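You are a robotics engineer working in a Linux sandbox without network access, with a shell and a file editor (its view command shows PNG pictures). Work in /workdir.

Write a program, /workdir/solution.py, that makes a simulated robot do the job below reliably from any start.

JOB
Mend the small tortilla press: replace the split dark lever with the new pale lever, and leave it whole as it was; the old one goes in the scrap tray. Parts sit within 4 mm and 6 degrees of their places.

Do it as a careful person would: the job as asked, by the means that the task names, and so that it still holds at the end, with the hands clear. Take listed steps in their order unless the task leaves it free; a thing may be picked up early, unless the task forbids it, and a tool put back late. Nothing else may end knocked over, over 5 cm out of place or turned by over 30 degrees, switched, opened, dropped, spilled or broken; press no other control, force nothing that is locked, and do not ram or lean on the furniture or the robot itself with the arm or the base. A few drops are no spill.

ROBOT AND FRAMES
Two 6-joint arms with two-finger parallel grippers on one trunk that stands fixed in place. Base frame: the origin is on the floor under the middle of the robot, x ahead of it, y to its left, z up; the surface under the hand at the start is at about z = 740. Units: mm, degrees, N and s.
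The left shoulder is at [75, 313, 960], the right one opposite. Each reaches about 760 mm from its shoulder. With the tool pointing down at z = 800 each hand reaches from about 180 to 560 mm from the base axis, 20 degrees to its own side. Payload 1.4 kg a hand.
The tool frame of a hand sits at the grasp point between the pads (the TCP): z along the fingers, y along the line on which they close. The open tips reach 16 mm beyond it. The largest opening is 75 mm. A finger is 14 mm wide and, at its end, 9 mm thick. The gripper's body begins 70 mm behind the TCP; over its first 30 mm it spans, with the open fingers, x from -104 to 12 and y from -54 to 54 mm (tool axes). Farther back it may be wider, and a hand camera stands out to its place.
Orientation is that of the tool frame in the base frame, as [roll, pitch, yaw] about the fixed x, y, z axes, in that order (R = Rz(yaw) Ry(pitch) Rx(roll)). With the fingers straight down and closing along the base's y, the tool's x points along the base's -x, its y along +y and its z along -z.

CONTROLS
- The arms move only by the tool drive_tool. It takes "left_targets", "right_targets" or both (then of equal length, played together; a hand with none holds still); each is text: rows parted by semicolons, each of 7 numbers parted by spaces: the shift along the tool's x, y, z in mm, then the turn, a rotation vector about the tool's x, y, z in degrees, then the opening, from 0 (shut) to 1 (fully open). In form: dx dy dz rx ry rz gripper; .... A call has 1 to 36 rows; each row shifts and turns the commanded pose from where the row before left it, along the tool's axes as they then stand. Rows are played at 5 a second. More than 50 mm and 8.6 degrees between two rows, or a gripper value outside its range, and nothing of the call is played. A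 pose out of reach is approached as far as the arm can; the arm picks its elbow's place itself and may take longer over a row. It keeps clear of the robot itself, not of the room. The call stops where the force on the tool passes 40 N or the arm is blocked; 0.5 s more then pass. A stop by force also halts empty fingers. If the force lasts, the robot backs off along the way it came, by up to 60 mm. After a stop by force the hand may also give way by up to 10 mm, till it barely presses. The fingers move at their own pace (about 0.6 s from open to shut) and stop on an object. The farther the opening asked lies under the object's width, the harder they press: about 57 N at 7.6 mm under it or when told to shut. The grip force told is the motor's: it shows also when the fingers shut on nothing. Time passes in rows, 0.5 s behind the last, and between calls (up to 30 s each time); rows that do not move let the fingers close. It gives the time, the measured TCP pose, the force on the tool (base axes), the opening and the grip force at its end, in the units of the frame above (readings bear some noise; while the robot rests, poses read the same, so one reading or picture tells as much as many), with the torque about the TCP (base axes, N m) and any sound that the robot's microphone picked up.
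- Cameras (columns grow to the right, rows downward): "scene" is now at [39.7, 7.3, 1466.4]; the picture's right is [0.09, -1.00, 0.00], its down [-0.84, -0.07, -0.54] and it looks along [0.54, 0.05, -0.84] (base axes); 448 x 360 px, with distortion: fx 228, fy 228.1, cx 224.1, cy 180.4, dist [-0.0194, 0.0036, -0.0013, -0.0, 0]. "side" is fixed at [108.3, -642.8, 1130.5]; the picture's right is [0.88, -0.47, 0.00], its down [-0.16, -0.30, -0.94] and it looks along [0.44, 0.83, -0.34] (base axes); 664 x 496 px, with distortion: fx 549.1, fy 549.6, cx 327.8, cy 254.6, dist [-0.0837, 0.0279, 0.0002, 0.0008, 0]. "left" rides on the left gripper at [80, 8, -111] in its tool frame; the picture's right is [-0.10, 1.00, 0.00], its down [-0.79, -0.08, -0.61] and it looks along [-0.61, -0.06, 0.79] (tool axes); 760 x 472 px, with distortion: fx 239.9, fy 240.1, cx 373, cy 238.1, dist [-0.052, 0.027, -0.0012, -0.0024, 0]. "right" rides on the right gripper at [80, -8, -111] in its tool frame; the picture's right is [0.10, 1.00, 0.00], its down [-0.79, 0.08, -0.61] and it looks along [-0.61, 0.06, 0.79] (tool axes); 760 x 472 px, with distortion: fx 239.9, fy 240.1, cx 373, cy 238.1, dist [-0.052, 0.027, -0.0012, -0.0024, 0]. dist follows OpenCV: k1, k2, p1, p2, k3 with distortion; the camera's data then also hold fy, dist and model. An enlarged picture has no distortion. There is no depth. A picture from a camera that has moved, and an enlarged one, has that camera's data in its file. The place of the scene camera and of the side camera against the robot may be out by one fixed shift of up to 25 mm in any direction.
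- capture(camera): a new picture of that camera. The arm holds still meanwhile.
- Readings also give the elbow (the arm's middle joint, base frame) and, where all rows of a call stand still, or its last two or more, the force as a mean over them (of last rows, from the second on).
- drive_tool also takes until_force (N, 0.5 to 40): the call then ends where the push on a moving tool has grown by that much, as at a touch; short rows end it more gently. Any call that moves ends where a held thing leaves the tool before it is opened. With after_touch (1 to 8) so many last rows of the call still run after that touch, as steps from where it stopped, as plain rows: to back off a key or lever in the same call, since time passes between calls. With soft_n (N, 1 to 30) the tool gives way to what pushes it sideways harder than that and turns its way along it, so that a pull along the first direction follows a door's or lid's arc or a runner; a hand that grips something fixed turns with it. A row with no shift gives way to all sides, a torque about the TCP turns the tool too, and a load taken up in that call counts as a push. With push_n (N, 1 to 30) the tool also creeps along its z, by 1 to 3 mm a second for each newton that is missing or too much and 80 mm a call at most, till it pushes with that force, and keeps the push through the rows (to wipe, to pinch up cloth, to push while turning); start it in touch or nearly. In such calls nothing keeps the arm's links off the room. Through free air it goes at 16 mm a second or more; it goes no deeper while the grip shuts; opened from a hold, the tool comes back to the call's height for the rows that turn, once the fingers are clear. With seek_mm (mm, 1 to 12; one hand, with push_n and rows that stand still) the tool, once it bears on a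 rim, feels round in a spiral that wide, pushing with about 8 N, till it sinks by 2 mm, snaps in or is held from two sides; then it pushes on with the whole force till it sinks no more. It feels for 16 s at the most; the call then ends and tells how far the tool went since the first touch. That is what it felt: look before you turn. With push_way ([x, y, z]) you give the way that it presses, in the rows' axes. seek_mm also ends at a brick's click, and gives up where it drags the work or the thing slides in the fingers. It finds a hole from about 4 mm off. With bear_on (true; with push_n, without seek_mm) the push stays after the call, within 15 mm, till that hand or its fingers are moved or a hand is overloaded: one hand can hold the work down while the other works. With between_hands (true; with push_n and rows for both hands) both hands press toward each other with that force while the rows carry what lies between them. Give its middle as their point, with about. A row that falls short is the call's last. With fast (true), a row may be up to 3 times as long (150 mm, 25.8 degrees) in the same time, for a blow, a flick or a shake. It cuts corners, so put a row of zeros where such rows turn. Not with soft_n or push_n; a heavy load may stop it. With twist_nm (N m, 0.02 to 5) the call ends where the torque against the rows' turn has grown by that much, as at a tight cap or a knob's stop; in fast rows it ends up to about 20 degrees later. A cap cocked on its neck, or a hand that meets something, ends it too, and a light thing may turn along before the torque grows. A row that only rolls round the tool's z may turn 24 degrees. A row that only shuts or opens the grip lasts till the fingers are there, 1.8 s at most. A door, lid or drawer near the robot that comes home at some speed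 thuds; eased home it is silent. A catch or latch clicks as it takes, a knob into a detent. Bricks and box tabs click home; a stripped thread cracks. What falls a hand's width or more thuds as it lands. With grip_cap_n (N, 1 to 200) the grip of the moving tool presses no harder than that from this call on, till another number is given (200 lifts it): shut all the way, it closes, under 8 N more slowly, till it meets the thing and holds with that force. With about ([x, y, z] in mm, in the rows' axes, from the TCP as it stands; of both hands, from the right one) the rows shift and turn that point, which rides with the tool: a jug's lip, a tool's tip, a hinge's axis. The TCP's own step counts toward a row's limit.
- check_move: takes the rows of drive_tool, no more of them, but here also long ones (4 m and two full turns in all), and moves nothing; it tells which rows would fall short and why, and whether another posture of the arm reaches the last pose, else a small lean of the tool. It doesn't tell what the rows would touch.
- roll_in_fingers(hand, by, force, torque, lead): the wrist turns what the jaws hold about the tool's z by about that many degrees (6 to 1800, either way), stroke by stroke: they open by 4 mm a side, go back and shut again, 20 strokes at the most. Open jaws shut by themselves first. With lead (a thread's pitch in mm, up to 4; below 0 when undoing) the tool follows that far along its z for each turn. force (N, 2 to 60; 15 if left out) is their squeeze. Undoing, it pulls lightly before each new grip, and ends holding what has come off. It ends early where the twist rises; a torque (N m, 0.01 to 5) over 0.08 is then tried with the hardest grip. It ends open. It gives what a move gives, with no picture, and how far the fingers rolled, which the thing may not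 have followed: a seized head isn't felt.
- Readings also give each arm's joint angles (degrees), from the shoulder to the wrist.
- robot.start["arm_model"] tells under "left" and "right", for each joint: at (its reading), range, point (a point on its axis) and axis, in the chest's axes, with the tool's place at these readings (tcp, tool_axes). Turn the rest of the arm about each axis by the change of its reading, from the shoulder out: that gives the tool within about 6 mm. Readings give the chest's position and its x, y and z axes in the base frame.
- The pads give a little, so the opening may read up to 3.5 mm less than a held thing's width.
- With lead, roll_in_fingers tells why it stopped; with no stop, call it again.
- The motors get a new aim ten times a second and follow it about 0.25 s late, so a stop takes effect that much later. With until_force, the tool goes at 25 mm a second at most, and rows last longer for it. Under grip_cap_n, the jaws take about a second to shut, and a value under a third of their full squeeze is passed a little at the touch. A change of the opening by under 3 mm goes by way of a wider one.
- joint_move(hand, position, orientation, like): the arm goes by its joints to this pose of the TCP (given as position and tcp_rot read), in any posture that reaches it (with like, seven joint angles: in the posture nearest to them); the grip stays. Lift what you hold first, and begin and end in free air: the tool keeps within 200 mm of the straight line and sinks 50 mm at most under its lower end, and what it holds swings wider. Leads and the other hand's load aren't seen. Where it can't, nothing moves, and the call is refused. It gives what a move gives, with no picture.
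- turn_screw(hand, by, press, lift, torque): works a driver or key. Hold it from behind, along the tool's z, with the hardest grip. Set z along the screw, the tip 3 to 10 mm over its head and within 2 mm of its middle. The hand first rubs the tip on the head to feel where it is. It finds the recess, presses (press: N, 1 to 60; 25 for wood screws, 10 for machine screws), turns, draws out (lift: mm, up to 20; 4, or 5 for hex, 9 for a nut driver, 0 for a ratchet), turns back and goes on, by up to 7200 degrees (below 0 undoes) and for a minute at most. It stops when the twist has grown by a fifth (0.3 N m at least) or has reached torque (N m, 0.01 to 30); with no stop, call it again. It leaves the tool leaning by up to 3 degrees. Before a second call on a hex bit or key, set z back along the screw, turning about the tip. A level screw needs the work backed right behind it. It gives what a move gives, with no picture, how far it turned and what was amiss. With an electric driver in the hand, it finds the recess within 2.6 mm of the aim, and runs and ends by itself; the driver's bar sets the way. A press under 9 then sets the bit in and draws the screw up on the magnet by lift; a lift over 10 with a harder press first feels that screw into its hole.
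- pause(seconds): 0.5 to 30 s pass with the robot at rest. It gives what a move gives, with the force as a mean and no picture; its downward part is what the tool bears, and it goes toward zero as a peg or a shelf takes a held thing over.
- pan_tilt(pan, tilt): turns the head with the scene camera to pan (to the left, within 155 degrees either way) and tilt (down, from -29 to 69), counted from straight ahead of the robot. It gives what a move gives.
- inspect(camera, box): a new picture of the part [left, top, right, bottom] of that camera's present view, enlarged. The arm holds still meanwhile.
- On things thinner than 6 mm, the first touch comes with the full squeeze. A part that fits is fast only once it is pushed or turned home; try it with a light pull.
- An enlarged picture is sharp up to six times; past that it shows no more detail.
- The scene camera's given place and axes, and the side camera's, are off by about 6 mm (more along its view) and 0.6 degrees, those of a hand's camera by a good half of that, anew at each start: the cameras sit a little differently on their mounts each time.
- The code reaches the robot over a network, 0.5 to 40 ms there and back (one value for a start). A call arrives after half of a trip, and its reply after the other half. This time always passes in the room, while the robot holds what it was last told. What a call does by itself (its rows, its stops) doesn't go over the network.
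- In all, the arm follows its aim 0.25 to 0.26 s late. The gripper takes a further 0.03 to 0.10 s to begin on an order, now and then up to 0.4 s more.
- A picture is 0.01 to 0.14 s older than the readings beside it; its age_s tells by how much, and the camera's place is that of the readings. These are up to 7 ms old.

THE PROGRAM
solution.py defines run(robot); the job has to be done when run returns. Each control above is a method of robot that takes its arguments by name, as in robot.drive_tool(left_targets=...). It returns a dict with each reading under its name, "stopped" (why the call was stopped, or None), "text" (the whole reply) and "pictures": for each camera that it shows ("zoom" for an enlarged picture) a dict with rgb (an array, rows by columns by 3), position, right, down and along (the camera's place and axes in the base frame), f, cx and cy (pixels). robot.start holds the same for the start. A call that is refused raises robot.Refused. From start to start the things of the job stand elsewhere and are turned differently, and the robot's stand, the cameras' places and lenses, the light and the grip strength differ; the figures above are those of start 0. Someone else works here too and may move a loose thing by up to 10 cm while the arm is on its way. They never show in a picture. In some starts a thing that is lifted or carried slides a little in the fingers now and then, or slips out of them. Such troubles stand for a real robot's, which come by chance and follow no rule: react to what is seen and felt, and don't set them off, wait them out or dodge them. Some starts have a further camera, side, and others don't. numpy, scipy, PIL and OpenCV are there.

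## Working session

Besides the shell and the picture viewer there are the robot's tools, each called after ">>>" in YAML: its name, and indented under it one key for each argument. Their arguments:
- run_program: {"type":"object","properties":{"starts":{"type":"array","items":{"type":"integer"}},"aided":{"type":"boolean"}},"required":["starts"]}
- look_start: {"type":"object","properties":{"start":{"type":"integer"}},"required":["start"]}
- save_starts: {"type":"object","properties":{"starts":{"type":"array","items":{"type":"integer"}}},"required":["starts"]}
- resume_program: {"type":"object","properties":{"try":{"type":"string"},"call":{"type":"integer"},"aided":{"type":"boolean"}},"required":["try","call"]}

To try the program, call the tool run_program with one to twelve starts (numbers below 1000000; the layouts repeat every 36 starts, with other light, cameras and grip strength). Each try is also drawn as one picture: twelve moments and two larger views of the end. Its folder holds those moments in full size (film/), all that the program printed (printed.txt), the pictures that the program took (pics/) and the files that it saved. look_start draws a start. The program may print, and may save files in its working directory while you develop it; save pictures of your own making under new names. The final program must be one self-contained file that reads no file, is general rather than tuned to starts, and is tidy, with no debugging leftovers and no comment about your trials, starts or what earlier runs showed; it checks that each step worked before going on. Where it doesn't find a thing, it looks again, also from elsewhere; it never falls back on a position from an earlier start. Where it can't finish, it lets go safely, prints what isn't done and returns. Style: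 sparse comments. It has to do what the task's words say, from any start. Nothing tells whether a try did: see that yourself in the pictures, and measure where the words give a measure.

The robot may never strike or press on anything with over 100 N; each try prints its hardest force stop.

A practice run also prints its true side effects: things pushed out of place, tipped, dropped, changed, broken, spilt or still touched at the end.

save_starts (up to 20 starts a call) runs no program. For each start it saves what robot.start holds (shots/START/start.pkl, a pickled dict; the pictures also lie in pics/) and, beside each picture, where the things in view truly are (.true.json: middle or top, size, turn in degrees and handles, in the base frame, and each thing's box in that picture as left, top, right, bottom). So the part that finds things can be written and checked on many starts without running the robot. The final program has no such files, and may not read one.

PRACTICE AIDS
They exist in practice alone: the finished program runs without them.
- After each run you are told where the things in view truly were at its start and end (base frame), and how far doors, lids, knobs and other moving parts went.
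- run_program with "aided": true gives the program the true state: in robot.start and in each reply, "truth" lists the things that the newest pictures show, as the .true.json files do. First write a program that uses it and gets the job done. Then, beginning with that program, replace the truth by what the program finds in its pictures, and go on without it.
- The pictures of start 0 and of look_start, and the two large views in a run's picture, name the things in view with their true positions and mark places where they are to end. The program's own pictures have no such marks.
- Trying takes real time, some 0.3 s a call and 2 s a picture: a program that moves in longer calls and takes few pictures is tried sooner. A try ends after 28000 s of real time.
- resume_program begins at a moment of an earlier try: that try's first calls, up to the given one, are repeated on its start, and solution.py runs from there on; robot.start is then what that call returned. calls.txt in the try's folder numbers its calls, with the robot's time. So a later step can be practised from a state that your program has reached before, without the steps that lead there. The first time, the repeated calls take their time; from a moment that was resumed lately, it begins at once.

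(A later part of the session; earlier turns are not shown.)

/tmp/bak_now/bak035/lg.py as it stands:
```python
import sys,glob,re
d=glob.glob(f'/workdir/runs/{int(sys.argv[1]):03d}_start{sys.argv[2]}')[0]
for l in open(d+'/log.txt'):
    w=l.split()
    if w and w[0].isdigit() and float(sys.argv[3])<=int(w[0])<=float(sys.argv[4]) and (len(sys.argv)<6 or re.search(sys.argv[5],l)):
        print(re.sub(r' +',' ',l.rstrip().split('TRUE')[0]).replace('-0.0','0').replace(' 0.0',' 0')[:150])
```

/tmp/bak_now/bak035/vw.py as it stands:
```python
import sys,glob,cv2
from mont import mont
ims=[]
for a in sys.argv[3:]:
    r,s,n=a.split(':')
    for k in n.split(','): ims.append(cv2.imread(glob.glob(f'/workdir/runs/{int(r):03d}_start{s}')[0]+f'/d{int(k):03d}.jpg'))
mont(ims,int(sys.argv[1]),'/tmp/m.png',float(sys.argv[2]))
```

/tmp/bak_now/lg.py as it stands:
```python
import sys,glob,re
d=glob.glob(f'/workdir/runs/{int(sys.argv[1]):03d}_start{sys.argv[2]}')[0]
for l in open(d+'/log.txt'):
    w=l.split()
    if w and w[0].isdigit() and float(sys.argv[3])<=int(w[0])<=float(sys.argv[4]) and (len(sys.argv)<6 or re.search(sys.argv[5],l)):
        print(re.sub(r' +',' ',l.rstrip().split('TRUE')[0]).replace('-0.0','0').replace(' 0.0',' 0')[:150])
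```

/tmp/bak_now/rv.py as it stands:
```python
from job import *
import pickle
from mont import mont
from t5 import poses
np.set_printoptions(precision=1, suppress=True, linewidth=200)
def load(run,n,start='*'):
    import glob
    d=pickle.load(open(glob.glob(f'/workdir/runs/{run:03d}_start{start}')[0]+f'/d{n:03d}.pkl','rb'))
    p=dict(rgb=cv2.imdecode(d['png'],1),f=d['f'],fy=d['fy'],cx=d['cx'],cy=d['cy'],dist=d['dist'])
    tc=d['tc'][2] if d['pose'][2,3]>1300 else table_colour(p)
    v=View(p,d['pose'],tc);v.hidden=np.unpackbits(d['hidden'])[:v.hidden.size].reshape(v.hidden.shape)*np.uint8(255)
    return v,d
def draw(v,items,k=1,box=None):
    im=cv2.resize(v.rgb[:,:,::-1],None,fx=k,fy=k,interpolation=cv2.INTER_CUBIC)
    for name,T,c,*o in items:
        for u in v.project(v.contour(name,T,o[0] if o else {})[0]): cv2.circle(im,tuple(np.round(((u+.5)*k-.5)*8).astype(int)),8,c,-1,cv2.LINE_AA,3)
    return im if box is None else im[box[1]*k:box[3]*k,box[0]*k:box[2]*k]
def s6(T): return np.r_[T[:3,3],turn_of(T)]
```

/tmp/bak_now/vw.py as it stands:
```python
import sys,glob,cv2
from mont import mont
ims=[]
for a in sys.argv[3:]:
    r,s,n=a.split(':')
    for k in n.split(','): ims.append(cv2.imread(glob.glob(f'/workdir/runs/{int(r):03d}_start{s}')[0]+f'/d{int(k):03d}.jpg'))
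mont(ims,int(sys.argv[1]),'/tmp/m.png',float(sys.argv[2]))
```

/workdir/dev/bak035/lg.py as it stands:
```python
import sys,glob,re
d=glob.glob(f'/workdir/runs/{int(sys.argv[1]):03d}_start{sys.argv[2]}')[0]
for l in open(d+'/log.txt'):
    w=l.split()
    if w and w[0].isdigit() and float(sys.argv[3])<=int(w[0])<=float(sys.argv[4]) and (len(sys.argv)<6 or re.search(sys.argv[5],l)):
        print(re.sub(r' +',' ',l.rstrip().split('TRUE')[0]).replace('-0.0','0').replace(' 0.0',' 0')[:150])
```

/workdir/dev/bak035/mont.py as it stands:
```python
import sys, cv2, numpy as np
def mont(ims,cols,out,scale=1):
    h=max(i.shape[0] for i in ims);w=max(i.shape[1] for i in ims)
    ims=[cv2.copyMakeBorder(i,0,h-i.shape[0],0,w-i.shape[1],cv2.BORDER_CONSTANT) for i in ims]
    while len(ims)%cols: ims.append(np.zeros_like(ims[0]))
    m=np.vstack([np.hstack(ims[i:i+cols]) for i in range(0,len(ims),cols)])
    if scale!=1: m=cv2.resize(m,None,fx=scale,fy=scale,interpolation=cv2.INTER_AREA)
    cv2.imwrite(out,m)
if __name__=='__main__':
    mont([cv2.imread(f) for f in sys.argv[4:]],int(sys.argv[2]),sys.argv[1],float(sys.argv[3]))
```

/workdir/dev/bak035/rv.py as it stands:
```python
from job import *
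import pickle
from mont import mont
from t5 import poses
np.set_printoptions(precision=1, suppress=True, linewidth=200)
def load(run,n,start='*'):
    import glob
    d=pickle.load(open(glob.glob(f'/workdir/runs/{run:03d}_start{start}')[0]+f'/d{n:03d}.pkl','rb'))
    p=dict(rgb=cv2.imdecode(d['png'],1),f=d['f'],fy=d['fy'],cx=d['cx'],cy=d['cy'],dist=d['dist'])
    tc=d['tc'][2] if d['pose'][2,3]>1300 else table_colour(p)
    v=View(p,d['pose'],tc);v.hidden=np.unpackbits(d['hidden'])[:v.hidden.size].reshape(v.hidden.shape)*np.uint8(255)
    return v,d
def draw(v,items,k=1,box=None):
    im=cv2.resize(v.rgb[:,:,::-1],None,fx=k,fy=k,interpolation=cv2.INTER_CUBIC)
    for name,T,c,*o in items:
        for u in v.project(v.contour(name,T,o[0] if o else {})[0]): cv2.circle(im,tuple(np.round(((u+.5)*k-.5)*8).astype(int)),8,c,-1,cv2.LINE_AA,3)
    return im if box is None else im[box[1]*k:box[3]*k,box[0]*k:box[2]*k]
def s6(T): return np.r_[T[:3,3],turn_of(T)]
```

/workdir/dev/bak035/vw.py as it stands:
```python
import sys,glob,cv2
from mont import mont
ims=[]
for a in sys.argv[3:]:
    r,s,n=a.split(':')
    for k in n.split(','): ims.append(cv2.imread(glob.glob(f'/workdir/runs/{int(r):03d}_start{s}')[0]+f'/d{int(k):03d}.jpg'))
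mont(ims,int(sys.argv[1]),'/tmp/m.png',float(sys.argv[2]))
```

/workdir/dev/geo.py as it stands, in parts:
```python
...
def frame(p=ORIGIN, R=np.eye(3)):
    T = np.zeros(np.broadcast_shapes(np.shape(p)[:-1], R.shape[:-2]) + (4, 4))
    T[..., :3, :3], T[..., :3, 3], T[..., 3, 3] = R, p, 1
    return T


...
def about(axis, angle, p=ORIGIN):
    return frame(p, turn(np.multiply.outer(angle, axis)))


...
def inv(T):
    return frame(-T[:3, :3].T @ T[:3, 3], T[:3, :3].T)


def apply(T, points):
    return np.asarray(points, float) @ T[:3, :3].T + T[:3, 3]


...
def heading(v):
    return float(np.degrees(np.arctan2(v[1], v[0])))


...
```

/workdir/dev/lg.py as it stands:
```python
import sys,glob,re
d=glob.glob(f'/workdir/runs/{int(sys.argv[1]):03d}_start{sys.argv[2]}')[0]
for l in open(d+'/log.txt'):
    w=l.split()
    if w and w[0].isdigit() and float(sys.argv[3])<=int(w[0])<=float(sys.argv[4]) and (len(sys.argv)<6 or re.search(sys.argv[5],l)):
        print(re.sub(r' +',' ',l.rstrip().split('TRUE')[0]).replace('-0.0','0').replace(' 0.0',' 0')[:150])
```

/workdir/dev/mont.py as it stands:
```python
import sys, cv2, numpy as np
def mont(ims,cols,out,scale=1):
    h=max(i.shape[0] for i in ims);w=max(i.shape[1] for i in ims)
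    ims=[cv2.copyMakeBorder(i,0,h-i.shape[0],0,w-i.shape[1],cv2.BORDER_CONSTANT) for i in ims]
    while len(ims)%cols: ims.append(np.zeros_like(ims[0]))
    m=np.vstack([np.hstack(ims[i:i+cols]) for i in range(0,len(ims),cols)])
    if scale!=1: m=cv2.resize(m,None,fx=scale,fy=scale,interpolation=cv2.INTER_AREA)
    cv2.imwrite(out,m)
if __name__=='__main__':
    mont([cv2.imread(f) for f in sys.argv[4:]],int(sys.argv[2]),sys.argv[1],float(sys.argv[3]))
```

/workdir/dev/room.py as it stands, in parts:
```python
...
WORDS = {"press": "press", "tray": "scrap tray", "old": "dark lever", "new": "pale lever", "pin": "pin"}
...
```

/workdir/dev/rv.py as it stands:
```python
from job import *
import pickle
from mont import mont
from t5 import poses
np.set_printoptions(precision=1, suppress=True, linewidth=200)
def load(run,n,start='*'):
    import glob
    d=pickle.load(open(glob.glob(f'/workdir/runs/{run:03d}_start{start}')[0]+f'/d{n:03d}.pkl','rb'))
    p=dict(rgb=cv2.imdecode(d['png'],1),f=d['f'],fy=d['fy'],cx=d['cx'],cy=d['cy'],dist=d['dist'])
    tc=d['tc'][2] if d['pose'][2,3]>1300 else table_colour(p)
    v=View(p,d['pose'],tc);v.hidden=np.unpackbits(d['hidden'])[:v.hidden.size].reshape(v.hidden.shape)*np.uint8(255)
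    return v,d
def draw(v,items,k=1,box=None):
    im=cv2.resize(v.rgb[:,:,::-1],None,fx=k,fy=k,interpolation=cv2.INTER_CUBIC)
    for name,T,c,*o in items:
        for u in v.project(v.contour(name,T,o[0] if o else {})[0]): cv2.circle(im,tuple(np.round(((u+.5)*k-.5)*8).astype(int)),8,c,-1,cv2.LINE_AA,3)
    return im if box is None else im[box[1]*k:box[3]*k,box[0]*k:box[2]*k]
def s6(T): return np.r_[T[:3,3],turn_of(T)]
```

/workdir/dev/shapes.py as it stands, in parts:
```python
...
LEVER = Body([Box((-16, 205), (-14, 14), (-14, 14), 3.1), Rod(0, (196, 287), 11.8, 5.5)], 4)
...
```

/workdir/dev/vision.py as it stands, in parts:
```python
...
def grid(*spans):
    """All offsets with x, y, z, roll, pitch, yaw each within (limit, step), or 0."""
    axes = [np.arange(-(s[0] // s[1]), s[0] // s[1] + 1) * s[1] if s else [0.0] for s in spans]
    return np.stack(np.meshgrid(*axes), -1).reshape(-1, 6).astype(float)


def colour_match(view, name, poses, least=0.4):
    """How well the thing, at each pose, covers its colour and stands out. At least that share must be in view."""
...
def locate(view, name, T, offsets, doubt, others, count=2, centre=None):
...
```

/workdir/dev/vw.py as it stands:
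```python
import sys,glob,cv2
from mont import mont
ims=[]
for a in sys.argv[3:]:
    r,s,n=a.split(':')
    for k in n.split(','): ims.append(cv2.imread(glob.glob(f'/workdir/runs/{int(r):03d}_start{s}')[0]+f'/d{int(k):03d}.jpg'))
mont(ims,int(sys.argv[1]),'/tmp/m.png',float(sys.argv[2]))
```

>>> run_program:
  starts: [204,205,206,207,208,209,210,211,212,213,214,215]
  aided: true

```text
start 204: the program ran to its end; ended at 569 s after 237 calls; force stops 0; side effects: none; picture: runs/047_start204/film.png
truly, at the start (base frame, mm): small tortilla press middle [558.0, 182.0, 798.0], turned -101.0 degrees; new pale lever middle [506.0, -64.0, 754.0], turned 170.0 degrees; red-knobbed pivot pin middle [573.0, 301.0, 838.0], turned -101.0 degrees; split dark lever middle [555.0, 167.0, 838.0], turned -101.0 degrees; mend tray top [512.0, -200.0, 744.0], turned -90.0 degrees; small tortilla press lid middle [558.0, 190.0, 797.0], turned to -0.0 degrees (shut 0.0, open 105.0); scrap tray middle [512.0, -200.0, 757.0], turned -90.0 degrees
truly, at the end (base frame, mm): small tortilla press middle [532.0, 187.0, 798.0], turned -101.0 degrees; new pale lever middle [506.0, -64.0, 754.0], turned 170.0 degrees; red-knobbed pivot pin middle [493.0, 317.0, 835.0], turned -102.0 degrees; split dark lever middle [425.0, 219.0, 754.0], turned -95.0 degrees; mend tray top [512.0, -200.0, 744.0], turned -90.0 degrees; small tortilla press lid middle [531.0, 195.0, 797.0], turned to -0.0 degrees (shut 0.0, open 105.0)
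truly, parts that move: small tortilla press lid turns from 0 (shut) to 105 (open) degrees: -0 at the start, -0 to 1.3 on the way, -0 at the end
t186 grasp Setback: the dark lever isn't where it was.
t217 move_lever Setback: no way found to move the dark lever.
t249 move_lever Setback: no way found to move the dark lever.
t284 move_lever Setback: no way found to move the dark lever.
t314 move_lever Setback: no way found to move the dark lever.
t347 move_lever Setback: no way found to move the dark lever.
t384 move_lever Setback: no way found to move the dark lever.
t417 move_lever Setback: no way found to move the dark lever.
t451 move_lever Setback: no way found to move the dark lever.
t482 move_lever Setback: no way found to move the dark lever.
t511 move_lever Setback: no way found to move the dark lever.
t546 move_lever Setback: no way found to move the dark lever.
Not done: the dark lever isn't seen in the scrap tray; the pale lever isn't seen in its place; the pin isn't seen to be home.

start 205: the program ran to its end; ended at 320 s after 186 calls; force stops 0; side effects: none; picture: runs/047_start205/film.png
truly, at the start (base frame, mm): small tortilla press middle [519.0, 202.0, 798.0], turned -60.0 degrees; new pale lever middle [469.0, -42.0, 754.0], turned -7.0 degrees; red-knobbed pivot pin middle [451.0, 301.0, 838.0], turned -60.0 degrees; split dark lever middle [527.0, 188.0, 838.0], turned -60.0 degrees; mend tray top [512.0, -150.0, 744.0], turned -90.0 degrees; scrap tray middle [512.0, -150.0, 757.0], turned -90.0 degrees; small tortilla press lid middle [513.0, 207.0, 797.0], turned to -0.0 degrees (shut 0.0, open 105.0)
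truly, at the end (base frame, mm): small tortilla press middle [519.0, 202.0, 798.0], turned -60.0 degrees; new pale lever middle [527.0, 188.0, 838.0], turned -60.0 degrees; red-knobbed pivot pin middle [452.0, 301.0, 838.0], turned -60.0 degrees; split dark lever middle [524.0, -145.0, 758.0], turned 1.0 degrees; mend tray top [512.0, -150.0, 744.0], turned -90.0 degrees; small tortilla press lid middle [513.0, 207.0, 797.0], turned to -0.0 degrees (shut 0.0, open 105.0)
truly, parts that move: small tortilla press lid turns from 0 (shut) to 105 (open) degrees: -0 at the start, -0 to -0 on the way, -0 at the end
Done: the pale lever is pinned in the press and the dark one lies in the scrap tray.

start 206: the program ran to its end; ended at 383 s after 207 calls; force stops 0; side effects: none; picture: runs/047_start206/film.png
truly, at the start (base frame, mm): small tortilla press middle [392.0, 113.0, 798.0], turned -138.0 degrees; new pale lever middle [399.0, -107.0, 754.0], turned -1.0 degrees; red-knobbed pivot pin middle [476.0, 199.0, 838.0], turned -138.0 degrees; split dark lever middle [381.0, 102.0, 838.0], turned -138.0 degrees; mend tray top [412.0, -200.0, 744.0], turned -90.0 degrees; small tortilla press lid middle [397.0, 119.0, 797.0], turned to -0.0 degrees (shut 0.0, open 105.0); scrap tray middle [412.0, -200.0, 757.0], turned -90.0 degrees
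truly, at the end (base frame, mm): small tortilla press middle [392.0, 113.0, 798.0], turned -138.0 degrees; new pale lever middle [380.0, 102.0, 838.0], turned -139.0 degrees; red-knobbed pivot pin middle [476.0, 198.0, 838.0], turned -138.0 degrees; split dark lever middle [411.0, -198.0, 758.0], turned 180.0 degrees; mend tray top [412.0, -200.0, 744.0], turned -90.0 degrees; scrap tray middle [412.0, -200.0, 757.0], turned -90.0 degrees; small tortilla press lid middle [397.0, 119.0, 797.0], turned to -0.0 degrees (shut 0.0, open 105.0)
truly, parts that move: small tortilla press lid turns from 0 (shut) to 105 (open) degrees: -0 at the start, -0 to -0 on the way, -0 at the end
Done: the pale lever is pinned in the press and the dark one lies in the scrap tray.

start 207: the program ran to its end; ended at 402 s after 226 calls; force stops 0; side effects: none; picture: runs/047_start207/film.png
truly, at the start (base frame, mm): small tortilla press middle [519.0, 181.0, 798.0], turned -83.0 degrees; new pale lever middle [434.0, -73.0, 754.0], turned -1.0 degrees; red-knobbed pivot pin middle [497.0, 299.0, 838.0], turned -83.0 degrees; split dark lever middle [521.0, 165.0, 838.0], turned -83.0 degrees; mend tray top [462.0, -200.0, 744.0], turned -90.0 degrees; small tortilla press lid middle [516.0, 189.0, 797.0], turned to -0.0 degrees (shut 0.0, open 105.0); scrap tray middle [462.0, -200.0, 757.0], turned -90.0 degrees
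truly, at the end (base frame, mm): small tortilla press middle [519.0, 181.0, 798.0], turned -83.0 degrees; new pale lever middle [522.0, 165.0, 838.0], turned -83.0 degrees; red-knobbed pivot pin middle [498.0, 299.0, 838.0], turned -83.0 degrees; split dark lever middle [461.0, -201.0, 758.0], turned 180.0 degrees; mend tray top [462.0, -200.0, 744.0], turned -90.0 degrees; scrap tray middle [462.0, -200.0, 757.0], turned -90.0 degrees; small tortilla press lid middle [516.0, 189.0, 797.0], turned to -0.0 degrees (shut 0.0, open 105.0)
truly, parts that move: small tortilla press lid turns from 0 (shut) to 105 (open) degrees: -0 at the start, -0 to -0 on the way, -0 at the end
Done: the pale lever is pinned in the press and the dark one lies in the scrap tray.

start 208: the program ran to its end; ended at 373 s after 206 calls; force stops 0; side effects: none; picture: runs/047_start208/film.png
truly, at the start (base frame, mm): small tortilla press middle [479.0, 64.0, 798.0], turned -73.0 degrees; new pale lever middle [546.0, -175.0, 754.0], turned -2.0 degrees; red-knobbed pivot pin middle [436.0, 176.0, 838.0], turned -73.0 degrees; split dark lever middle [483.0, 49.0, 838.0], turned -73.0 degrees; mend tray top [512.0, -300.0, 744.0], turned -90.0 degrees; scrap tray middle [512.0, -300.0, 757.0], turned -90.0 degrees; small tortilla press lid middle [475.0, 71.0, 797.0], turned to -0.0 degrees (shut 0.0, open 105.0)
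truly, at the end (base frame, mm): small tortilla press middle [479.0, 64.0, 798.0], turned -73.0 degrees; new pale lever middle [484.0, 50.0, 838.0], turned -73.0 degrees; red-knobbed pivot pin middle [436.0, 176.0, 838.0], turned -73.0 degrees; split dark lever middle [522.0, -295.0, 758.0], turned 180.0 degrees; mend tray top [512.0, -300.0, 744.0], turned -90.0 degrees; scrap tray middle [512.0, -300.0, 757.0], turned -90.0 degrees
truly, parts that move: small tortilla press lid turns from 0 (shut) to 105 (open) degrees: -0 at the start, -0 to -0 on the way, -0 at the end
t161 grasp Setback: the pale lever isn't where it was.
Done: the pale lever is pinned in the press and the dark one lies in the scrap tray.

start 209: the program ran to its end; ended at 409 s after 251 calls; force stops 0; side effects: none; picture: runs/047_start209/film.png
truly, at the start (base frame, mm): small tortilla press middle [477.0, 212.0, 798.0], turned -57.0 degrees; new pale lever middle [435.0, -8.0, 754.0], turned 9.0 degrees; red-knobbed pivot pin middle [405.0, 308.0, 838.0], turned -57.0 degrees; split dark lever middle [486.0, 199.0, 838.0], turned -57.0 degrees; mend tray top [462.0, -150.0, 744.0], turned -90.0 degrees; small tortilla press lid middle [471.0, 217.0, 797.0], turned to -0.0 degrees (shut 0.0, open 105.0); scrap tray middle [462.0, -150.0, 757.0], turned -90.0 degrees
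truly, at the end (base frame, mm): small tortilla press middle [477.0, 212.0, 798.0], turned -57.0 degrees; new pale lever middle [487.0, 199.0, 838.0], turned -57.0 degrees; red-knobbed pivot pin middle [405.0, 308.0, 838.0], turned -57.0 degrees; split dark lever middle [470.0, -150.0, 758.0], turned 0.0 degrees; mend tray top [462.0, -150.0, 744.0], turned -90.0 degrees; small tortilla press lid middle [471.0, 217.0, 797.0], turned to -0.0 degrees (shut 0.0, open 105.0); scrap tray middle [462.0, -150.0, 757.0], turned -90.0 degrees
truly, parts that move: small tortilla press lid turns from 0 (shut) to 105 (open) degrees: -0 at the start, -0 to -0 on the way, -0 at the end
Done: the pale lever is pinned in the press and the dark one lies in the scrap tray.

start 210: the program ran to its end; ended at 311 s after 180 calls; force stops 0; side effects: none; picture: runs/047_start210/film.png
truly, at the start (base frame, mm): small tortilla press middle [495.0, 195.0, 798.0], turned -58.0 degrees; new pale lever middle [423.0, -37.0, 754.0], turned -8.0 degrees; red-knobbed pivot pin middle [424.0, 292.0, 838.0], turned -58.0 degrees; split dark lever middle [504.0, 182.0, 838.0], turned -58.0 degrees; mend tray top [462.0, -150.0, 744.0], turned -90.0 degrees; small tortilla press lid middle [489.0, 200.0, 797.0], turned to -0.0 degrees (shut 0.0, open 105.0); scrap tray middle [462.0, -150.0, 757.0], turned -90.0 degrees
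truly, at the end (base frame, mm): small tortilla press middle [495.0, 195.0, 798.0], turned -58.0 degrees; new pale lever middle [505.0, 182.0, 838.0], turned -58.0 degrees; red-knobbed pivot pin middle [424.0, 292.0, 838.0], turned -58.0 degrees; split dark lever middle [474.0, -170.0, 758.0], turned 2.0 degrees; mend tray top [461.0, -157.0, 744.0], turned -88.0 degrees; small tortilla press lid middle [489.0, 200.0, 797.0], turned to -0.0 degrees (shut 0.0, open 105.0); scrap tray middle [461.0, -157.0, 757.0], turned -88.0 degrees
truly, parts that move: small tortilla press lid turns from 0 (shut) to 105 (open) degrees: -0 at the start, -0 to -0 on the way, -0 at the end
Done: the pale lever is pinned in the press and the dark one lies in the scrap tray.

start 211: the program ran to its end; ended at 391 s after 216 calls; force stops 0; side effects: none; picture: runs/047_start211/film.png
truly, at the start (base frame, mm): small tortilla press middle [507.0, 127.0, 798.0], turned -74.0 degrees; new pale lever middle [440.0, -79.0, 754.0], turned 5.0 degrees; red-knobbed pivot pin middle [466.0, 240.0, 838.0], turned -74.0 degrees; split dark lever middle [512.0, 112.0, 838.0], turned -74.0 degrees; mend tray top [462.0, -250.0, 744.0], turned -90.0 degrees; scrap tray middle [462.0, -250.0, 757.0], turned -90.0 degrees; small tortilla press lid middle [503.0, 134.0, 797.0], turned to -0.0 degrees (shut 0.0, open 105.0)
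truly, at the end (base frame, mm): small tortilla press middle [507.0, 127.0, 798.0], turned -74.0 degrees; new pale lever middle [513.0, 112.0, 838.0], turned -74.0 degrees; red-knobbed pivot pin middle [466.0, 240.0, 838.0], turned -74.0 degrees; split dark lever middle [467.0, -248.0, 758.0], turned -180.0 degrees; mend tray top [462.0, -250.0, 744.0], turned -90.0 degrees; scrap tray middle [462.0, -250.0, 757.0], turned -90.0 degrees
truly, parts that move: small tortilla press lid turns from 0 (shut) to 105 (open) degrees: -0 at the start, -0 to -0 on the way, -0 at the end
Done: the pale lever is pinned in the press and the dark one lies in the scrap tray.

start 212: the program ran to its end; ended at 362 s after 202 calls; force stops 0; side effects: none; picture: runs/047_start212/film.png
truly, at the start (base frame, mm): small tortilla press middle [504.0, 103.0, 798.0], turned -97.0 degrees; new pale lever middle [440.0, -124.0, 754.0], turned 6.0 degrees; red-knobbed pivot pin middle [511.0, 224.0, 838.0], turned -97.0 degrees; split dark lever middle [502.0, 88.0, 838.0], turned -97.0 degrees; mend tray top [462.0, -250.0, 744.0], turned -90.0 degrees; small tortilla press lid middle [503.0, 112.0, 797.0], turned to -0.0 degrees (shut 0.0, open 105.0); scrap tray middle [462.0, -250.0, 757.0], turned -90.0 degrees
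truly, at the end (base frame, mm): small tortilla press middle [504.0, 104.0, 798.0], turned -97.0 degrees; new pale lever middle [502.0, 88.0, 838.0], turned -98.0 degrees; red-knobbed pivot pin middle [511.0, 223.0, 838.0], turned -98.0 degrees; split dark lever middle [469.0, -250.0, 758.0], turned 178.0 degrees; mend tray top [462.0, -250.0, 744.0], turned -90.0 degrees; scrap tray middle [462.0, -250.0, 757.0], turned -90.0 degrees
truly, parts that move: small tortilla press lid turns from 0 (shut) to 105 (open) degrees: -0 at the start, -0 to -0 on the way, -0 at the end
Done: the pale lever is pinned in the press and the dark one lies in the scrap tray.

start 213: the program ran to its end; ended at 401 s after 223 calls; force stops 0; side effects: none; picture: runs/047_start213/film.png
truly, at the start (base frame, mm): small tortilla press middle [405.0, 92.0, 798.0], turned -62.0 degrees; new pale lever middle [464.0, -123.0, 754.0], turned -2.0 degrees; red-knobbed pivot pin middle [341.0, 194.0, 838.0], turned -62.0 degrees; split dark lever middle [412.0, 78.0, 838.0], turned -62.0 degrees; mend tray top [412.0, -250.0, 744.0], turned -90.0 degrees; small tortilla press lid middle [400.0, 98.0, 797.0], turned to -0.0 degrees (shut 0.0, open 105.0); scrap tray middle [412.0, -250.0, 757.0], turned -90.0 degrees
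truly, at the end (base frame, mm): small tortilla press middle [405.0, 92.0, 798.0], turned -62.0 degrees; new pale lever middle [412.0, 78.0, 838.0], turned -63.0 degrees; red-knobbed pivot pin middle [342.0, 194.0, 838.0], turned -62.0 degrees; split dark lever middle [415.0, -251.0, 758.0], turned -180.0 degrees; mend tray top [412.0, -250.0, 744.0], turned -90.0 degrees; scrap tray middle [412.0, -250.0, 757.0], turned -90.0 degrees; small tortilla press lid middle [400.0, 98.0, 797.0], turned to -0.0 degrees (shut 0.0, open 105.0)
truly, parts that move: small tortilla press lid turns from 0 (shut) to 105 (open) degrees: -0 at the start, -0 to -0 on the way, -0 at the end
Done: the pale lever is pinned in the press and the dark one lies in the scrap tray.

start 214: the program ran to its end; ended at 736 s after 282 calls; force stops 0; side effects: none; picture: runs/047_start214/film.png
truly, at the start (base frame, mm): small tortilla press middle [430.0, 34.0, 798.0], turned -87.0 degrees; new pale lever middle [392.0, -198.0, 754.0], turned 0.0 degrees; red-knobbed pivot pin middle [415.0, 153.0, 838.0], turned -87.0 degrees; split dark lever middle [431.0, 19.0, 838.0], turned -87.0 degrees; mend tray top [412.0, -300.0, 744.0], turned -90.0 degrees; small tortilla press lid middle [428.0, 42.0, 797.0], turned to -0.0 degrees (shut 0.0, open 105.0); scrap tray middle [412.0, -300.0, 757.0], turned -90.0 degrees
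truly, at the end (base frame, mm): small tortilla press middle [430.0, 34.0, 798.0], turned -87.0 degrees; new pale lever middle [588.0, 149.0, 754.0], turned -95.0 degrees; red-knobbed pivot pin middle [360.0, 150.0, 834.0], turned -86.0 degrees; split dark lever middle [415.0, -301.0, 758.0], turned 179.0 degrees; mend tray top [412.0, -300.0, 744.0], turned -90.0 degrees; scrap tray middle [412.0, -300.0, 757.0], turned -90.0 degrees
truly, parts that move: small tortilla press lid turns from 0 (shut) to 105 (open) degrees: -0 at the start, -0 to -0 on the way, -0 at the end
t265 bring Setback: something is in the lever's way.
t340 seat Setback: the left arm fell short: stopped in row 10 (left hand): the held thing left the tool; the commanded pose is now the measured one.
t369 move_lever Setback: no way found to move the pale lever.
t409 move_lever Setback: no way found to move the pale lever.
t444 move_lever Setback: no way found to move the pale lever.
t483 move_lever Setback: no way found to move the pale lever.
t524 move_lever Setback: no way found to move the pale lever.
t561 move_lever Setback: no way found to move the pale lever.
t596 move_lever Setback: no way found to move the pale lever.
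t631 move_lever Setback: no way found to move the pale lever.
t668 move_lever Setback: no way found to move the pale lever.
t707 move_lever Setback: no way found to move the pale lever.
Not done: the pale lever isn't seen in its place; the pin isn't seen to be home.

start 215: the program ran to its end; ended at 895 s after 449 calls; force stops 0; side effects: none; picture: runs/047_start215/film.png
truly, at the start (base frame, mm): small tortilla press middle [357.0, 62.0, 798.0], turned -83.0 degrees; new pale lever middle [351.0, -132.0, 754.0], turned -5.0 degrees; red-knobbed pivot pin middle [334.0, 180.0, 838.0], turned -83.0 degrees; split dark lever middle [359.0, 47.0, 838.0], turned -83.0 degrees; mend tray top [362.0, -250.0, 744.0], turned -90.0 degrees; small tortilla press lid middle [354.0, 70.0, 797.0], turned to -0.0 degrees (shut 0.0, open 105.0); scrap tray middle [362.0, -250.0, 757.0], turned -90.0 degrees; leaflet middle [695.0, 48.0, 873.0], turned -85.0 degrees
truly, at the end (base frame, mm): small tortilla press middle [357.0, 62.0, 798.0], turned -83.0 degrees; new pale lever middle [359.0, 46.0, 838.0], turned -83.0 degrees; red-knobbed pivot pin middle [274.0, 173.0, 823.0], turned -79.0 degrees; split dark lever middle [358.0, -244.0, 758.0], turned -180.0 degrees; mend tray top [362.0, -250.0, 744.0], turned -90.0 degrees; scrap tray middle [362.0, -250.0, 757.0], turned -90.0 degrees; small tortilla press lid middle [354.0, 70.0, 797.0], turned to -0.0 degrees (shut 0.0, open 105.0)
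truly, parts that move: small tortilla press lid turns from 0 (shut) to 105 (open) degrees: -0 at the start, -0 to -0 on the way, -0 at the end
t96 slide_pin Setback: the pin takes the press along.
t460 grasp_knob Setback: the fingers missed the pin's knob.
t490 see_pin Setback: the pin isn't to be seen in its hole.
t518 see_pin Setback: the pin isn't to be seen in its hole.
t543 see_pin Setback: the pin isn't to be seen in its hole.
t628 grasp_knob Setback: the fingers missed the pin's knob.
t658 see_pin Setback: the pin isn't to be seen in its hole.
t684 see_pin Setback: the pin isn't to be seen in its hole.
t754 grasp_knob Setback: the fingers missed the pin's knob.
t783 see_pin Setback: the pin isn't to be seen in its hole.
t849 grasp_knob Setback: the fingers missed the pin's knob.
t878 see_pin Setback: the pin isn't to be seen in its hole.
Not done: the pale lever isn't seen in its place; the pin isn't seen to be home.
```

```bash
cd /workdir/dev; python3 lg.py 47 204 120 220 'plan|!!|hunt old|#' | tail -12; echo; python3 lg.py 47 214 225 372 | grep -v -E "hunt (press|tray)|hole|let_go|fingers" | cut -c1-125 | head -50
```

```text
 142 76 #15 press q0.76 c0.63 d 1.1 1.0 -0.4 0.1 -0.1 -0.2
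 142 76 #15 old q0.88 c0.83 d 0.3 0.3 0.1 0 -0.1 0
 156 87 #16 old q0.88 c0.89 d 1.1 0.3 0.4 0 -0.1 -0.2
 164 89 #17 old q0.94 c0.66 d 0.3 -0.1 -0.6 0 -0.2 0
 172 94 plan right x 120.0 tw 180 p 24 from [381. 299.2 754. ] -100 to [ 668. -196.3 758. ] -179 scrap
 187 98 #18 old q0.18 c0.05 d 40.3 -5.9 5.1 0 -0.1 -3.7
 187 98 !! grasp Trouble("the dark lever isn't where it was")
 200 105 hunt old [446. 220.5 754. ] -95.1 [([425.0, 219.0, 754.0], -95.0)]
 200 106 hunt old [445. 219.4 754. ] -95.0 [([425.0, 219.0, 754.0], -95.0)]
 217 110 #23 press q0.74 c0.90 d -0.5 -1.2 0.4 -0.3 0.2 -0.8
 217 110 #23 pin q0.79 c0.44 d 0.4 0.4 0 0 0 0.6
 217 110 !! move_lever Trouble('no way found to move the dark lever')

 228 103 #23 new q0.91 c0.93 d -1.5 0.3 -0.7 0 0 -0.2
 231 104 settle 5.4 [-0.4 4.3 3.2] F [1.2, -1.6, -0.1]
 239 111 settle 2.4 [1.2 1.6 1.2] F [2.2, -3.1, 0.4]
 240 112 lift left
 243 114 #24 new q0.55 c0.42 d -2.8 0.3 -17.6 0.1 -12.4 0
 243 114 hold [68.1 -0.3 9.5] pitch 17.5 w 27.3 on press 307.2 -171.2 -56.8 10.0 -9.1 84.8
 243 114 seat left
 250 117 #25 new q0.52 c0.28 d -0.1 0.1 0 0 -0.2 0
 250 117 hold [68.2 -0.4 9.3] pitch 17.3 w 27.3 on press 17.8 -10.9 49.5 -0.7 1.1 15.8
 250 117 #25 press q0.74 c0.69 d 2.6 0.9 0.2 0.5 0.1 -0.4
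 265 127 settle 18.5 [-12. 3.7 -13.3] F [-1.0, -0.3, 1.9]
 265 128 #26 new q0.54 c0.33 d 0.1 0 -0.3 0.1 0 0.3
 265 128 hold [68.1 -0.8 9.5] pitch 17.2 w 27.2 on press 50.9 6.4 17.0 1.8 -1.5 16.3
 265 128 #26 press q0.76 c0.62 d -1.0 0.5 -0.5 0.1 0.1 0.3
 265 128 !! bring Trouble("something is in the lever's way")
 265 128 recover
 270 131 set_down left
 270 131 lay left
 275 133 #27 new q0.63 c0.58 d 0.6 -0.1 -14.6 0 -9.1 0
 275 133 hold [70.5 -0.6 13.2] pitch 8.1 w 27.2 on press -85.3 108.5 -72.5 -0.1 -9.3 16.7
 283 138 settle 12.7 [ -5.4 -1.7 -11.3] F [-1.8, 0.8, 1.8]
 283 138 release left
 288 141 survey
 295 143 hunt new [574.8 115.1 754. ] -70.7 [([580.0, 111.0, 754.0], -71.0)]
 295 144 hunt new [573.6 113.9 754. ] -70.8 [([580.0, 111.0, 754.0], -71.0)]
 295 144 hunt old [ 410.2 -296.7 758. ] 179.0 [([415.0, -301.0, 758.0], 179.0)]
 295 145 hunt old [ 409.7 -296.9 758. ] 179.2 [([415.0, -301.0, 758.0], 179.0)]
 295 146 check_pivot
 314 149 #32 press q0.73 c0.84 d -0.9 -1.1 0.1 -0.4 -0.1 -0.3
 314 149 #32 pin q0.82 c0.39 d 0.6 0.3 0 0 0 1.0
 314 149 fork out 55.5 
 314 149 move_lever new
 314 149 plan left x 62.0 tw 0 p 24 from [529.4 240.7 754. ] -71 to [417.3 158.2 838. ] -87 seat
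 314 149 grasp left new
 322 152 #33 new q0.94 c0.92 d -5.3 1.7 0.1 0 0.2 -0.3
 325 155 #34 new q0.92 c0.94 d -0.1 0.6 1.0 0.1 0.1 0.2
 327 156 settle 3.3 [-1.7 0.9 2.6] F [-1.5, -0.5, -0.3]
 331 159 settle 1.4 [-0.9 0.5 -0.2] F [-4.9, 1.2, 0]
 332 160 lift left
 335 162 #35 new q0.93 c0.89 d 0.5 0.3 -1.5 0 -0.1 -0.4
 335 162 hold [62.3 0.1 10. ] pitch 23.1 w 27.1 on press -83.3 113.1 -48.3 -1.1 0.6 15.7
 335 162 seat left
 338 163 STOPPED stopped in row 10 (left hand): the held thing left the tool; the commanded pose is now the measured one time
 340 165 !! seat Trouble('the left arm fell short: stopped in row 10 (left hand): the held thing left the tool; the commanded
 340 165 recover
 345 169 survey
 350 171 hunt new [582.9 152.9 754. ] -95.6 [([588.0, 149.0, 754.0], -95.0)]
 350 172 hunt new [581.2 151.7 754. ] -95.4 [([588.0, 149.0, 754.0], -95.0)]
 350 172 hunt old [ 410.2 -296.7 758. ] 179.0 [([415.0, -301.0, 758.0], 179.0)]
 350 173 hunt old [ 409.6 -296.9 758. ] 179.2 [([415.0, -301.0, 758.0], 179.0)]
```

```bash
cd /workdir/dev; grep -E "#[0-9]+ (press|pin)|fork|settle|fingers|slide_pin|!!" ../runs/047_start215/log.txt | awk '$1>55 && $1<200 || $1>385 && $1<465' | sed 's/  */ /g' | cut -c1-110
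```

```text
 62 21 #5 press q0.70 c0.76 d -0.2 -1.6 -0.2 0.5 -0.2 -0.1
 62 21 #5 pin q0.64 c0.45 d -0.2 -1.2 -0.0 -0.0 -0.0 0.6
 62 21 fork out 1.2 old -0.1 TRUE pin [0.1 0. ]
 62 21 slide_pin [14, 34, 56.4]
 70 24 #6 press q0.79 c0.69 d 1.1 0.8 1.9 -0.3 -0.0 0.3
 75 27 settle 0.6 [-0.4 0.4 -0.1] F [0.1, -1.0, 0.0]
 75 28 #7 press q0.76 c0.78 d -0.0 -0.0 -0.5 -0.2 0.1 0.1
 79 29 fingers 0 23.2 18.7
 84 33 settle 1.8 [-1.3 -0.8 0.7] F [-0.3, 0.1, 0.0]
 84 34 #8 press q0.78 c0.75 d 1.4 -0.4 0.0 -0.1 -0.2 -0.2
 89 37 settle 1.3 [-0.7 -0.4 -0.9] F [-0.3, 0.1, 0.0]
 89 38 #9 press q0.79 c0.67 d 1.7 0.1 0.3 -0.1 -0.1 -0.2
 97 43 settle 1.1 [-0.4 -0.8 0.3] F [-0.5, -1.9, -0.7]
 97 44 #10 press q0.66 c0.49 d 3.7 -11.1 1.1 -0.2 0.1 -1.2
 97 44 !! slide_pin Trouble('the pin takes the press along')
 99 46 fingers 33.2 33.1 0.0
 101 47 fingers 54.0 53.9 0.0
 130 57 #13 press q0.76 c0.79 d 0.8 -1.1 -2.3 0.4 -0.1 -0.3
 130 57 #13 pin q0.78 c0.38 d -0.3 3.4 -0.0 0.0 0.0 -0.5
 130 57 fork out 52.5 old -0.3 TRUE pin [-54.3 -3. ]
 130 57 slide_pin [56.4]
 139 60 #14 press q0.78 c0.71 d 2.2 0.6 1.5 -0.3 -0.3 0.2
 147 66 settle 1.0 [-0.3 -0.7 0.4] F [0.7, -1.6, 0.1]
 147 67 #15 press q0.78 c0.51 d 0.7 -0.2 -0.6 -0.3 0.0 0.1
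 151 68 fingers 0 22.9 18.5
 158 73 settle 0.6 [-0.2 0.5 0.1] F [-0.9, -0.5, -0.6]
 158 74 #16 press q0.78 c0.63 d -0.7 0.4 -0.3 0.0 0.1 -0.1
 160 75 fingers 32.6 32.6 0.0
 162 76 fingers 54.0 54.0 0.1
 171 80 #17 press q0.72 c0.75 d -2.4 1.0 -1.5 0.8 0.1 -0.4
 171 80 #17 pin q0.83 c0.41 d -0.4 -1.9 -0.0 0.0 -0.0 -0.4
 171 80 fork out 58.0 old -0.3 TRUE pin [-58.4 -6. ]
 188 84 #18 press q0.89 c0.63 d -0.8 -1.4 -3.7 -0.2 -0.6 0.7
 194 87 #19 press q0.78 c0.55 d -2.1 -1.9 1.8 0.1 0.1 0.4
 196 88 settle 2.3 [ 0.4 -0.9 2. ] F [-1.0, -0.1, -0.1]
 199 91 settle 0.7 [-0.5 -0.1 -0.1] F [-0.3, 0.4, 0.0]
 388 209 #38 press q0.68 c0.63 d -2.0 2.4 -0.3 0.5 0.1 0.1
 393 212 #39 press q0.82 c0.66 d 1.9 0.5 0.5 0.0 0.1 0.2
 395 213 settle 1.2 [ 0.3 0.5 -0.7] F [-0.8, 0.7, 0.1]
 400 217 settle 0.9 [-0.5 -0. -0.6] F [-2.1, 1.3, -0.5]
 401 218 fingers 0 27.4 52.5
 408 225 settle 0.7 [-0.1 -0.6 -0.2] F [-2.3, 1.1, 1.1]
 410 226 fingers 37.4 37.5 0.1
 411 227 fingers 54.0 54.3 0.1
 417 231 #40 press q0.73 c0.78 d -0.5 -2.6 -0.8 -0.4 -0.1 -0.1
 417 231 #40 pin q0.82 c0.44 d -1.0 0.2 -0.1 0.1 -0.0 -1.5
 417 231 fork out 58.4 new 0.0 TRUE pin [-60.4 -8. ] new 0.6
 417 231 slide_pin [np.float64(58.35903274486999), 42, 30, 20, 12]
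 426 234 #41 press q0.80 c0.74 d 1.1 1.7 0.7 -0.6 -0.1 0.3
 432 238 settle 0.9 [-0.4 -0.1 -0.5] F [-2.0, -0.1, 1.0]
 432 239 #42 press q0.80 c0.59 d -0.1 -1.9 -1.2 -0.0 -0.1 0.2
 437 243 settle 0.9 [-0. -0.4 0.1] F [-1.4, 1.1, 1.5]
 437 244 #43 press q0.79 c0.57 d 0.5 0.5 -0.3 -0.1 -0.2 -0.3
 442 245 fingers 0 0.1 0.0
 443 246 fingers 54.0 53.9 0.0
 446 249 settle 1.3 [-0.3 -1. 0.5] F [-1.0, -1.1, 1.0]
 446 250 #44 press q0.77 c0.60 d -0.6 -0.5 0.2 0.0 0.1 0.2
 450 251 fingers 0 0.0 25.5
 452 252 fingers 54.0 53.8 0.1
 455 255 settle 0.8 [ 0.7 0.3 -0.1] F [-1.9, 1.2, 1.6]
 455 256 #45 press q0.76 c0.61 d 0.3 -0.2 -0.5 -0.1 -0.0 -0.0
 459 257 fingers 0 0.2 40.3
 461 258 fingers 54.0 53.8 0.1
 461 258 !! grasp_knob Trouble("the fingers missed the pin's knob")
 463 260 fingers 54.0 53.8 0.1
```

```bash
cd /workdir/dev; python3 vw.py 4 0.6 47:215:10,13,17,40,41,43,44,45 47:214:22,23,24,26 47:204:20,23 47:214:37,40
```

```text
(no output)
```

View /tmp/m.png

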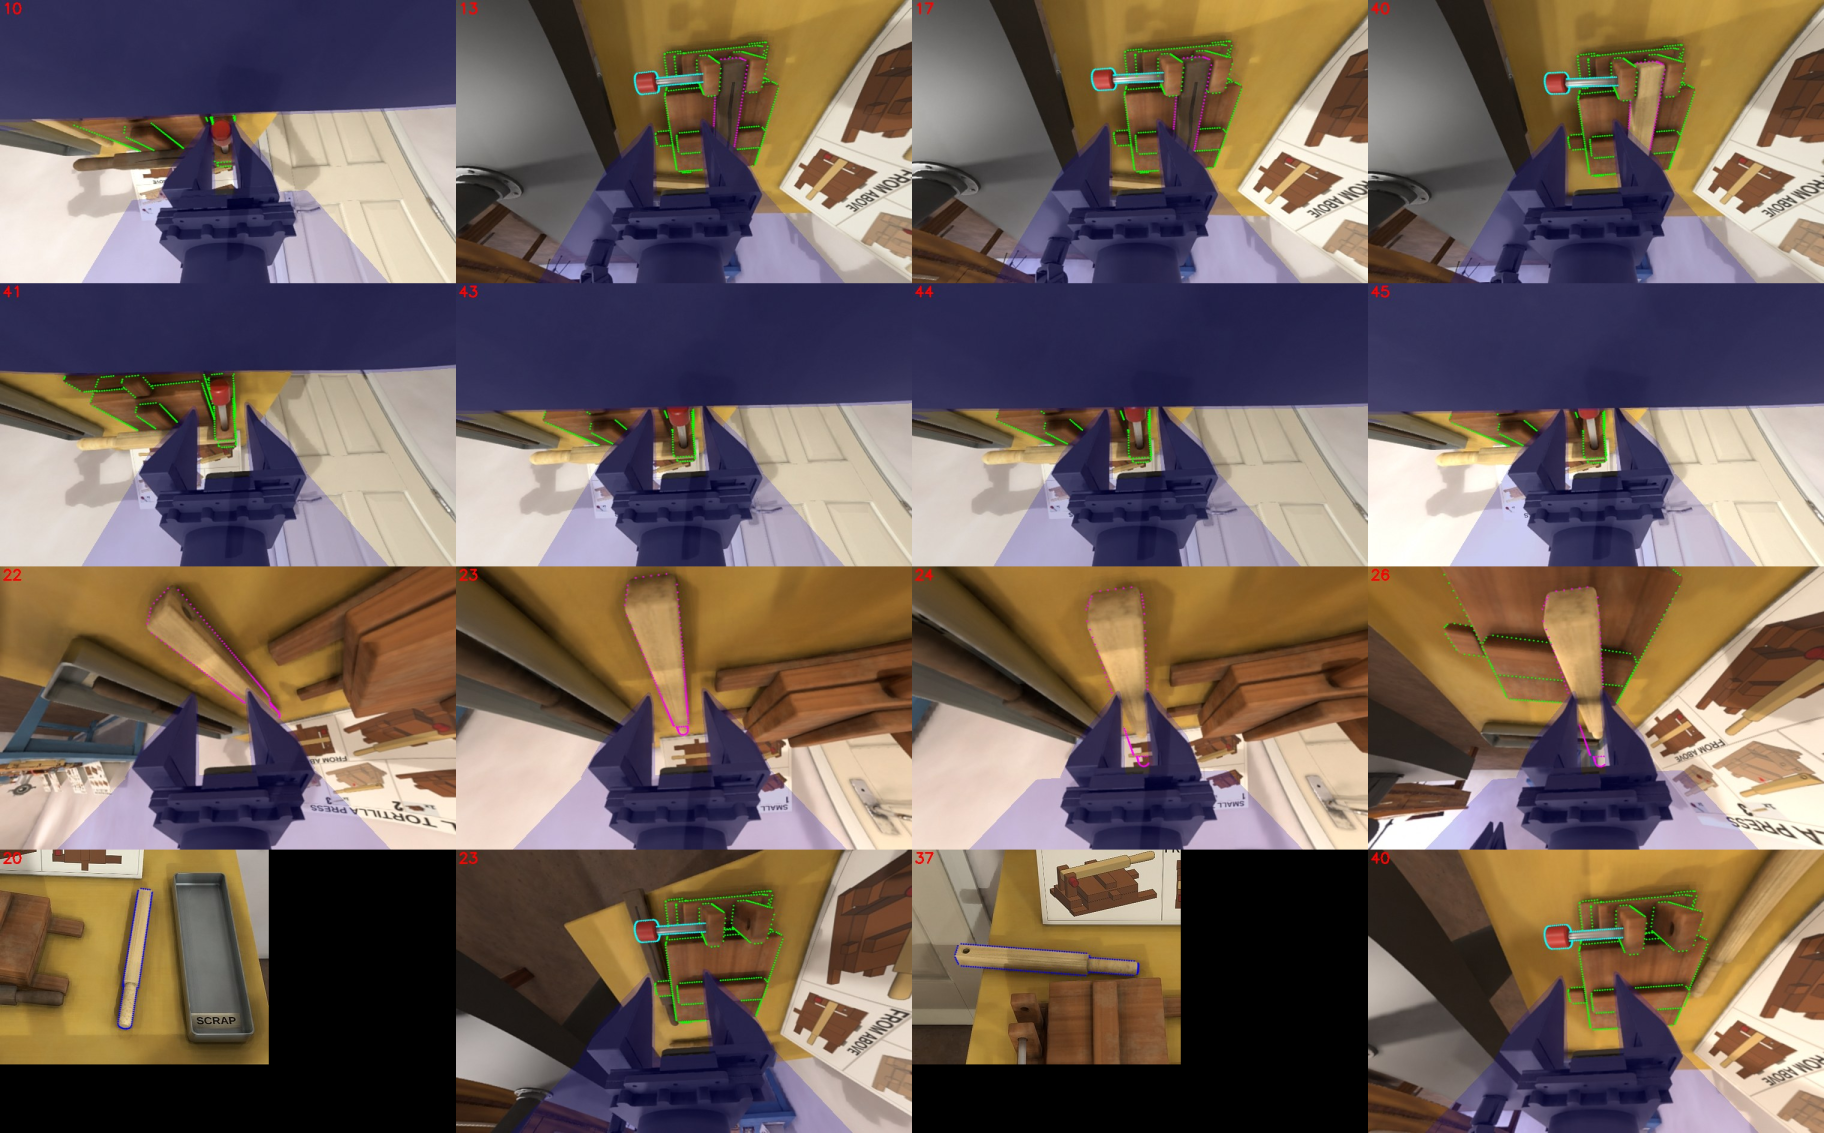

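```bash
cd /workdir/dev; cat > t50.py <<'E'
from rv import *
import glob,re
for n in (13,17,18,19,37,38,39,40,41,42,43,44,45,49):
    v,d=load(47,n,215);t=d['truth'];p=t['small tortilla press'];k=t['red-knobbed pivot pin']
    P=about(Z,p['yaw'],(*p['centre'][:2],838))@frame((-120,0,0))
    print(n,apply(inv(P),k['centre'])+[0,8.5,0],{a:b for a,b in k.items() if a not in('name','box')} if n in(40,49) else '')
v,d=load(47,24,214)
others={k:T for k,T in d['at'].items() if k in WORDS}
for off in (grid((30, 2), 0, (4, 4), 0, (12, 3), 0),grid((30, 2), 0, (8, 4), 0, (30, 3), 0),grid((30, 2), (4,2), (8, 4), 0, (12, 3), (4,2))):
    H,q=locate(v,'new',d['T'],off,[15, 1, 3, 1, 8, 1],others,centre=np.array([62,0,8.]));print(q,s6(inv(d['T'])@H),colour_match(v,'new',H[None]))
print(d['truth']['new pale lever'],apply(d['T'],LEVER.middle),heading(d['T'][:,0]))
cv2.imwrite('/tmp/m.png',draw(v,[('new',d['T'],(0,0,255)),('new',H,(0,255,0))],2,(200,0,560,380)))
E
python3 t50.py; grep -c " drag " ../runs/04[0-7]_start*/log.txt | grep -v ":0" | tr '\n' ' '; python3 lg.py 47 214 205 243
```

```text
13 [ -0.5 -54.3  -3. ] 
17 [ -0.  -58.4  -6. ] 
18 [ -0.  -58.4  -6. ] 
19 [ -0.  -58.4  -6. ] 
37 [ -0.2 -59.4  -8. ] 
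38 [ -0.2 -59.4  -8. ] 
39 [ -0.2 -59.4  -8. ] 
40 [ -0.3 -60.4  -8. ] {'centre': [274.0, 173.0, 830.0], 'size': [24.0, 24.0, 98.0], 'yaw': -81.0, 'tilt': 103, 'foot_top_z': [805.0, 854.0]}
41 [ -0.3 -60.4  -8. ] 
42 [ -0.3 -60.4  -8. ] 
43 [ -0.3 -60.4  -8. ] 
44 [ -0.3 -60.4 -12. ] 
45 [  0.7 -60.5 -14. ] 
49 [ -0.3 -60.4 -15. ] {'centre': [274.0, 173.0, 823.0], 'size': [24.0, 24.0, 98.0], 'yaw': -79.0, 'tilt': 112, 'foot_top_z': [791.0, 854.0]}
0.5433123832494985 [ -3.    0.3 -17.2   0.1 -12.3   0. ] [0.4]
0.5433123832494985 [ -3.    0.3 -17.2   0.1 -12.3   0. ] [0.4]
0.5198053222072805 [ -2.1   0.1 -17.4  -0.   -8.1   2. ] [0.5]
{'name': 'new pale lever', 'centre': [409.0, -160.0, 775.0], 'size': [303.0, 28.0, 28.0], 'yaw': -1.0, 'tilt': 1, 'foot_top_z': [759.0, 790.0]} [ 401.4 -160.8  798.4] -1.4486206888266908
 205 94 fingers 37.5 37.4 0.1
 206 95 fingers 54.0 54.6 0
 208 96 move_lever new
 208 96 plan left x 62.0 tw 0 p 30 from [ 269. -160. 754.] 0 to [417.5 160. 838. ] -87 seat
 208 96 grasp left new
 223 100 #22 new q0.95 c0.65 d 0.8 -1.1 4.7 0 -0.1 -1.4
 228 103 #23 new q0.91 c0.93 d -1.5 0.3 -0.7 0 0 -0.2
 231 104 settle 5.4 [-0.4 4.3 3.2] F [1.2, -1.6, -0.1]
 239 111 settle 2.4 [1.2 1.6 1.2] F [2.2, -3.1, 0.4]
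 240 112 fingers 0 27.5 49.7
 240 112 lift left
 243 114 #24 new q0.55 c0.42 d -2.8 0.3 -17.6 0.1 -12.4 0
 243 114 hold [68.1 -0.3 9.5] pitch 17.5 w 27.3 on press 307.2 -171.2 -56.8 10.0 -9.1 84.8
 243 114 seat left
```

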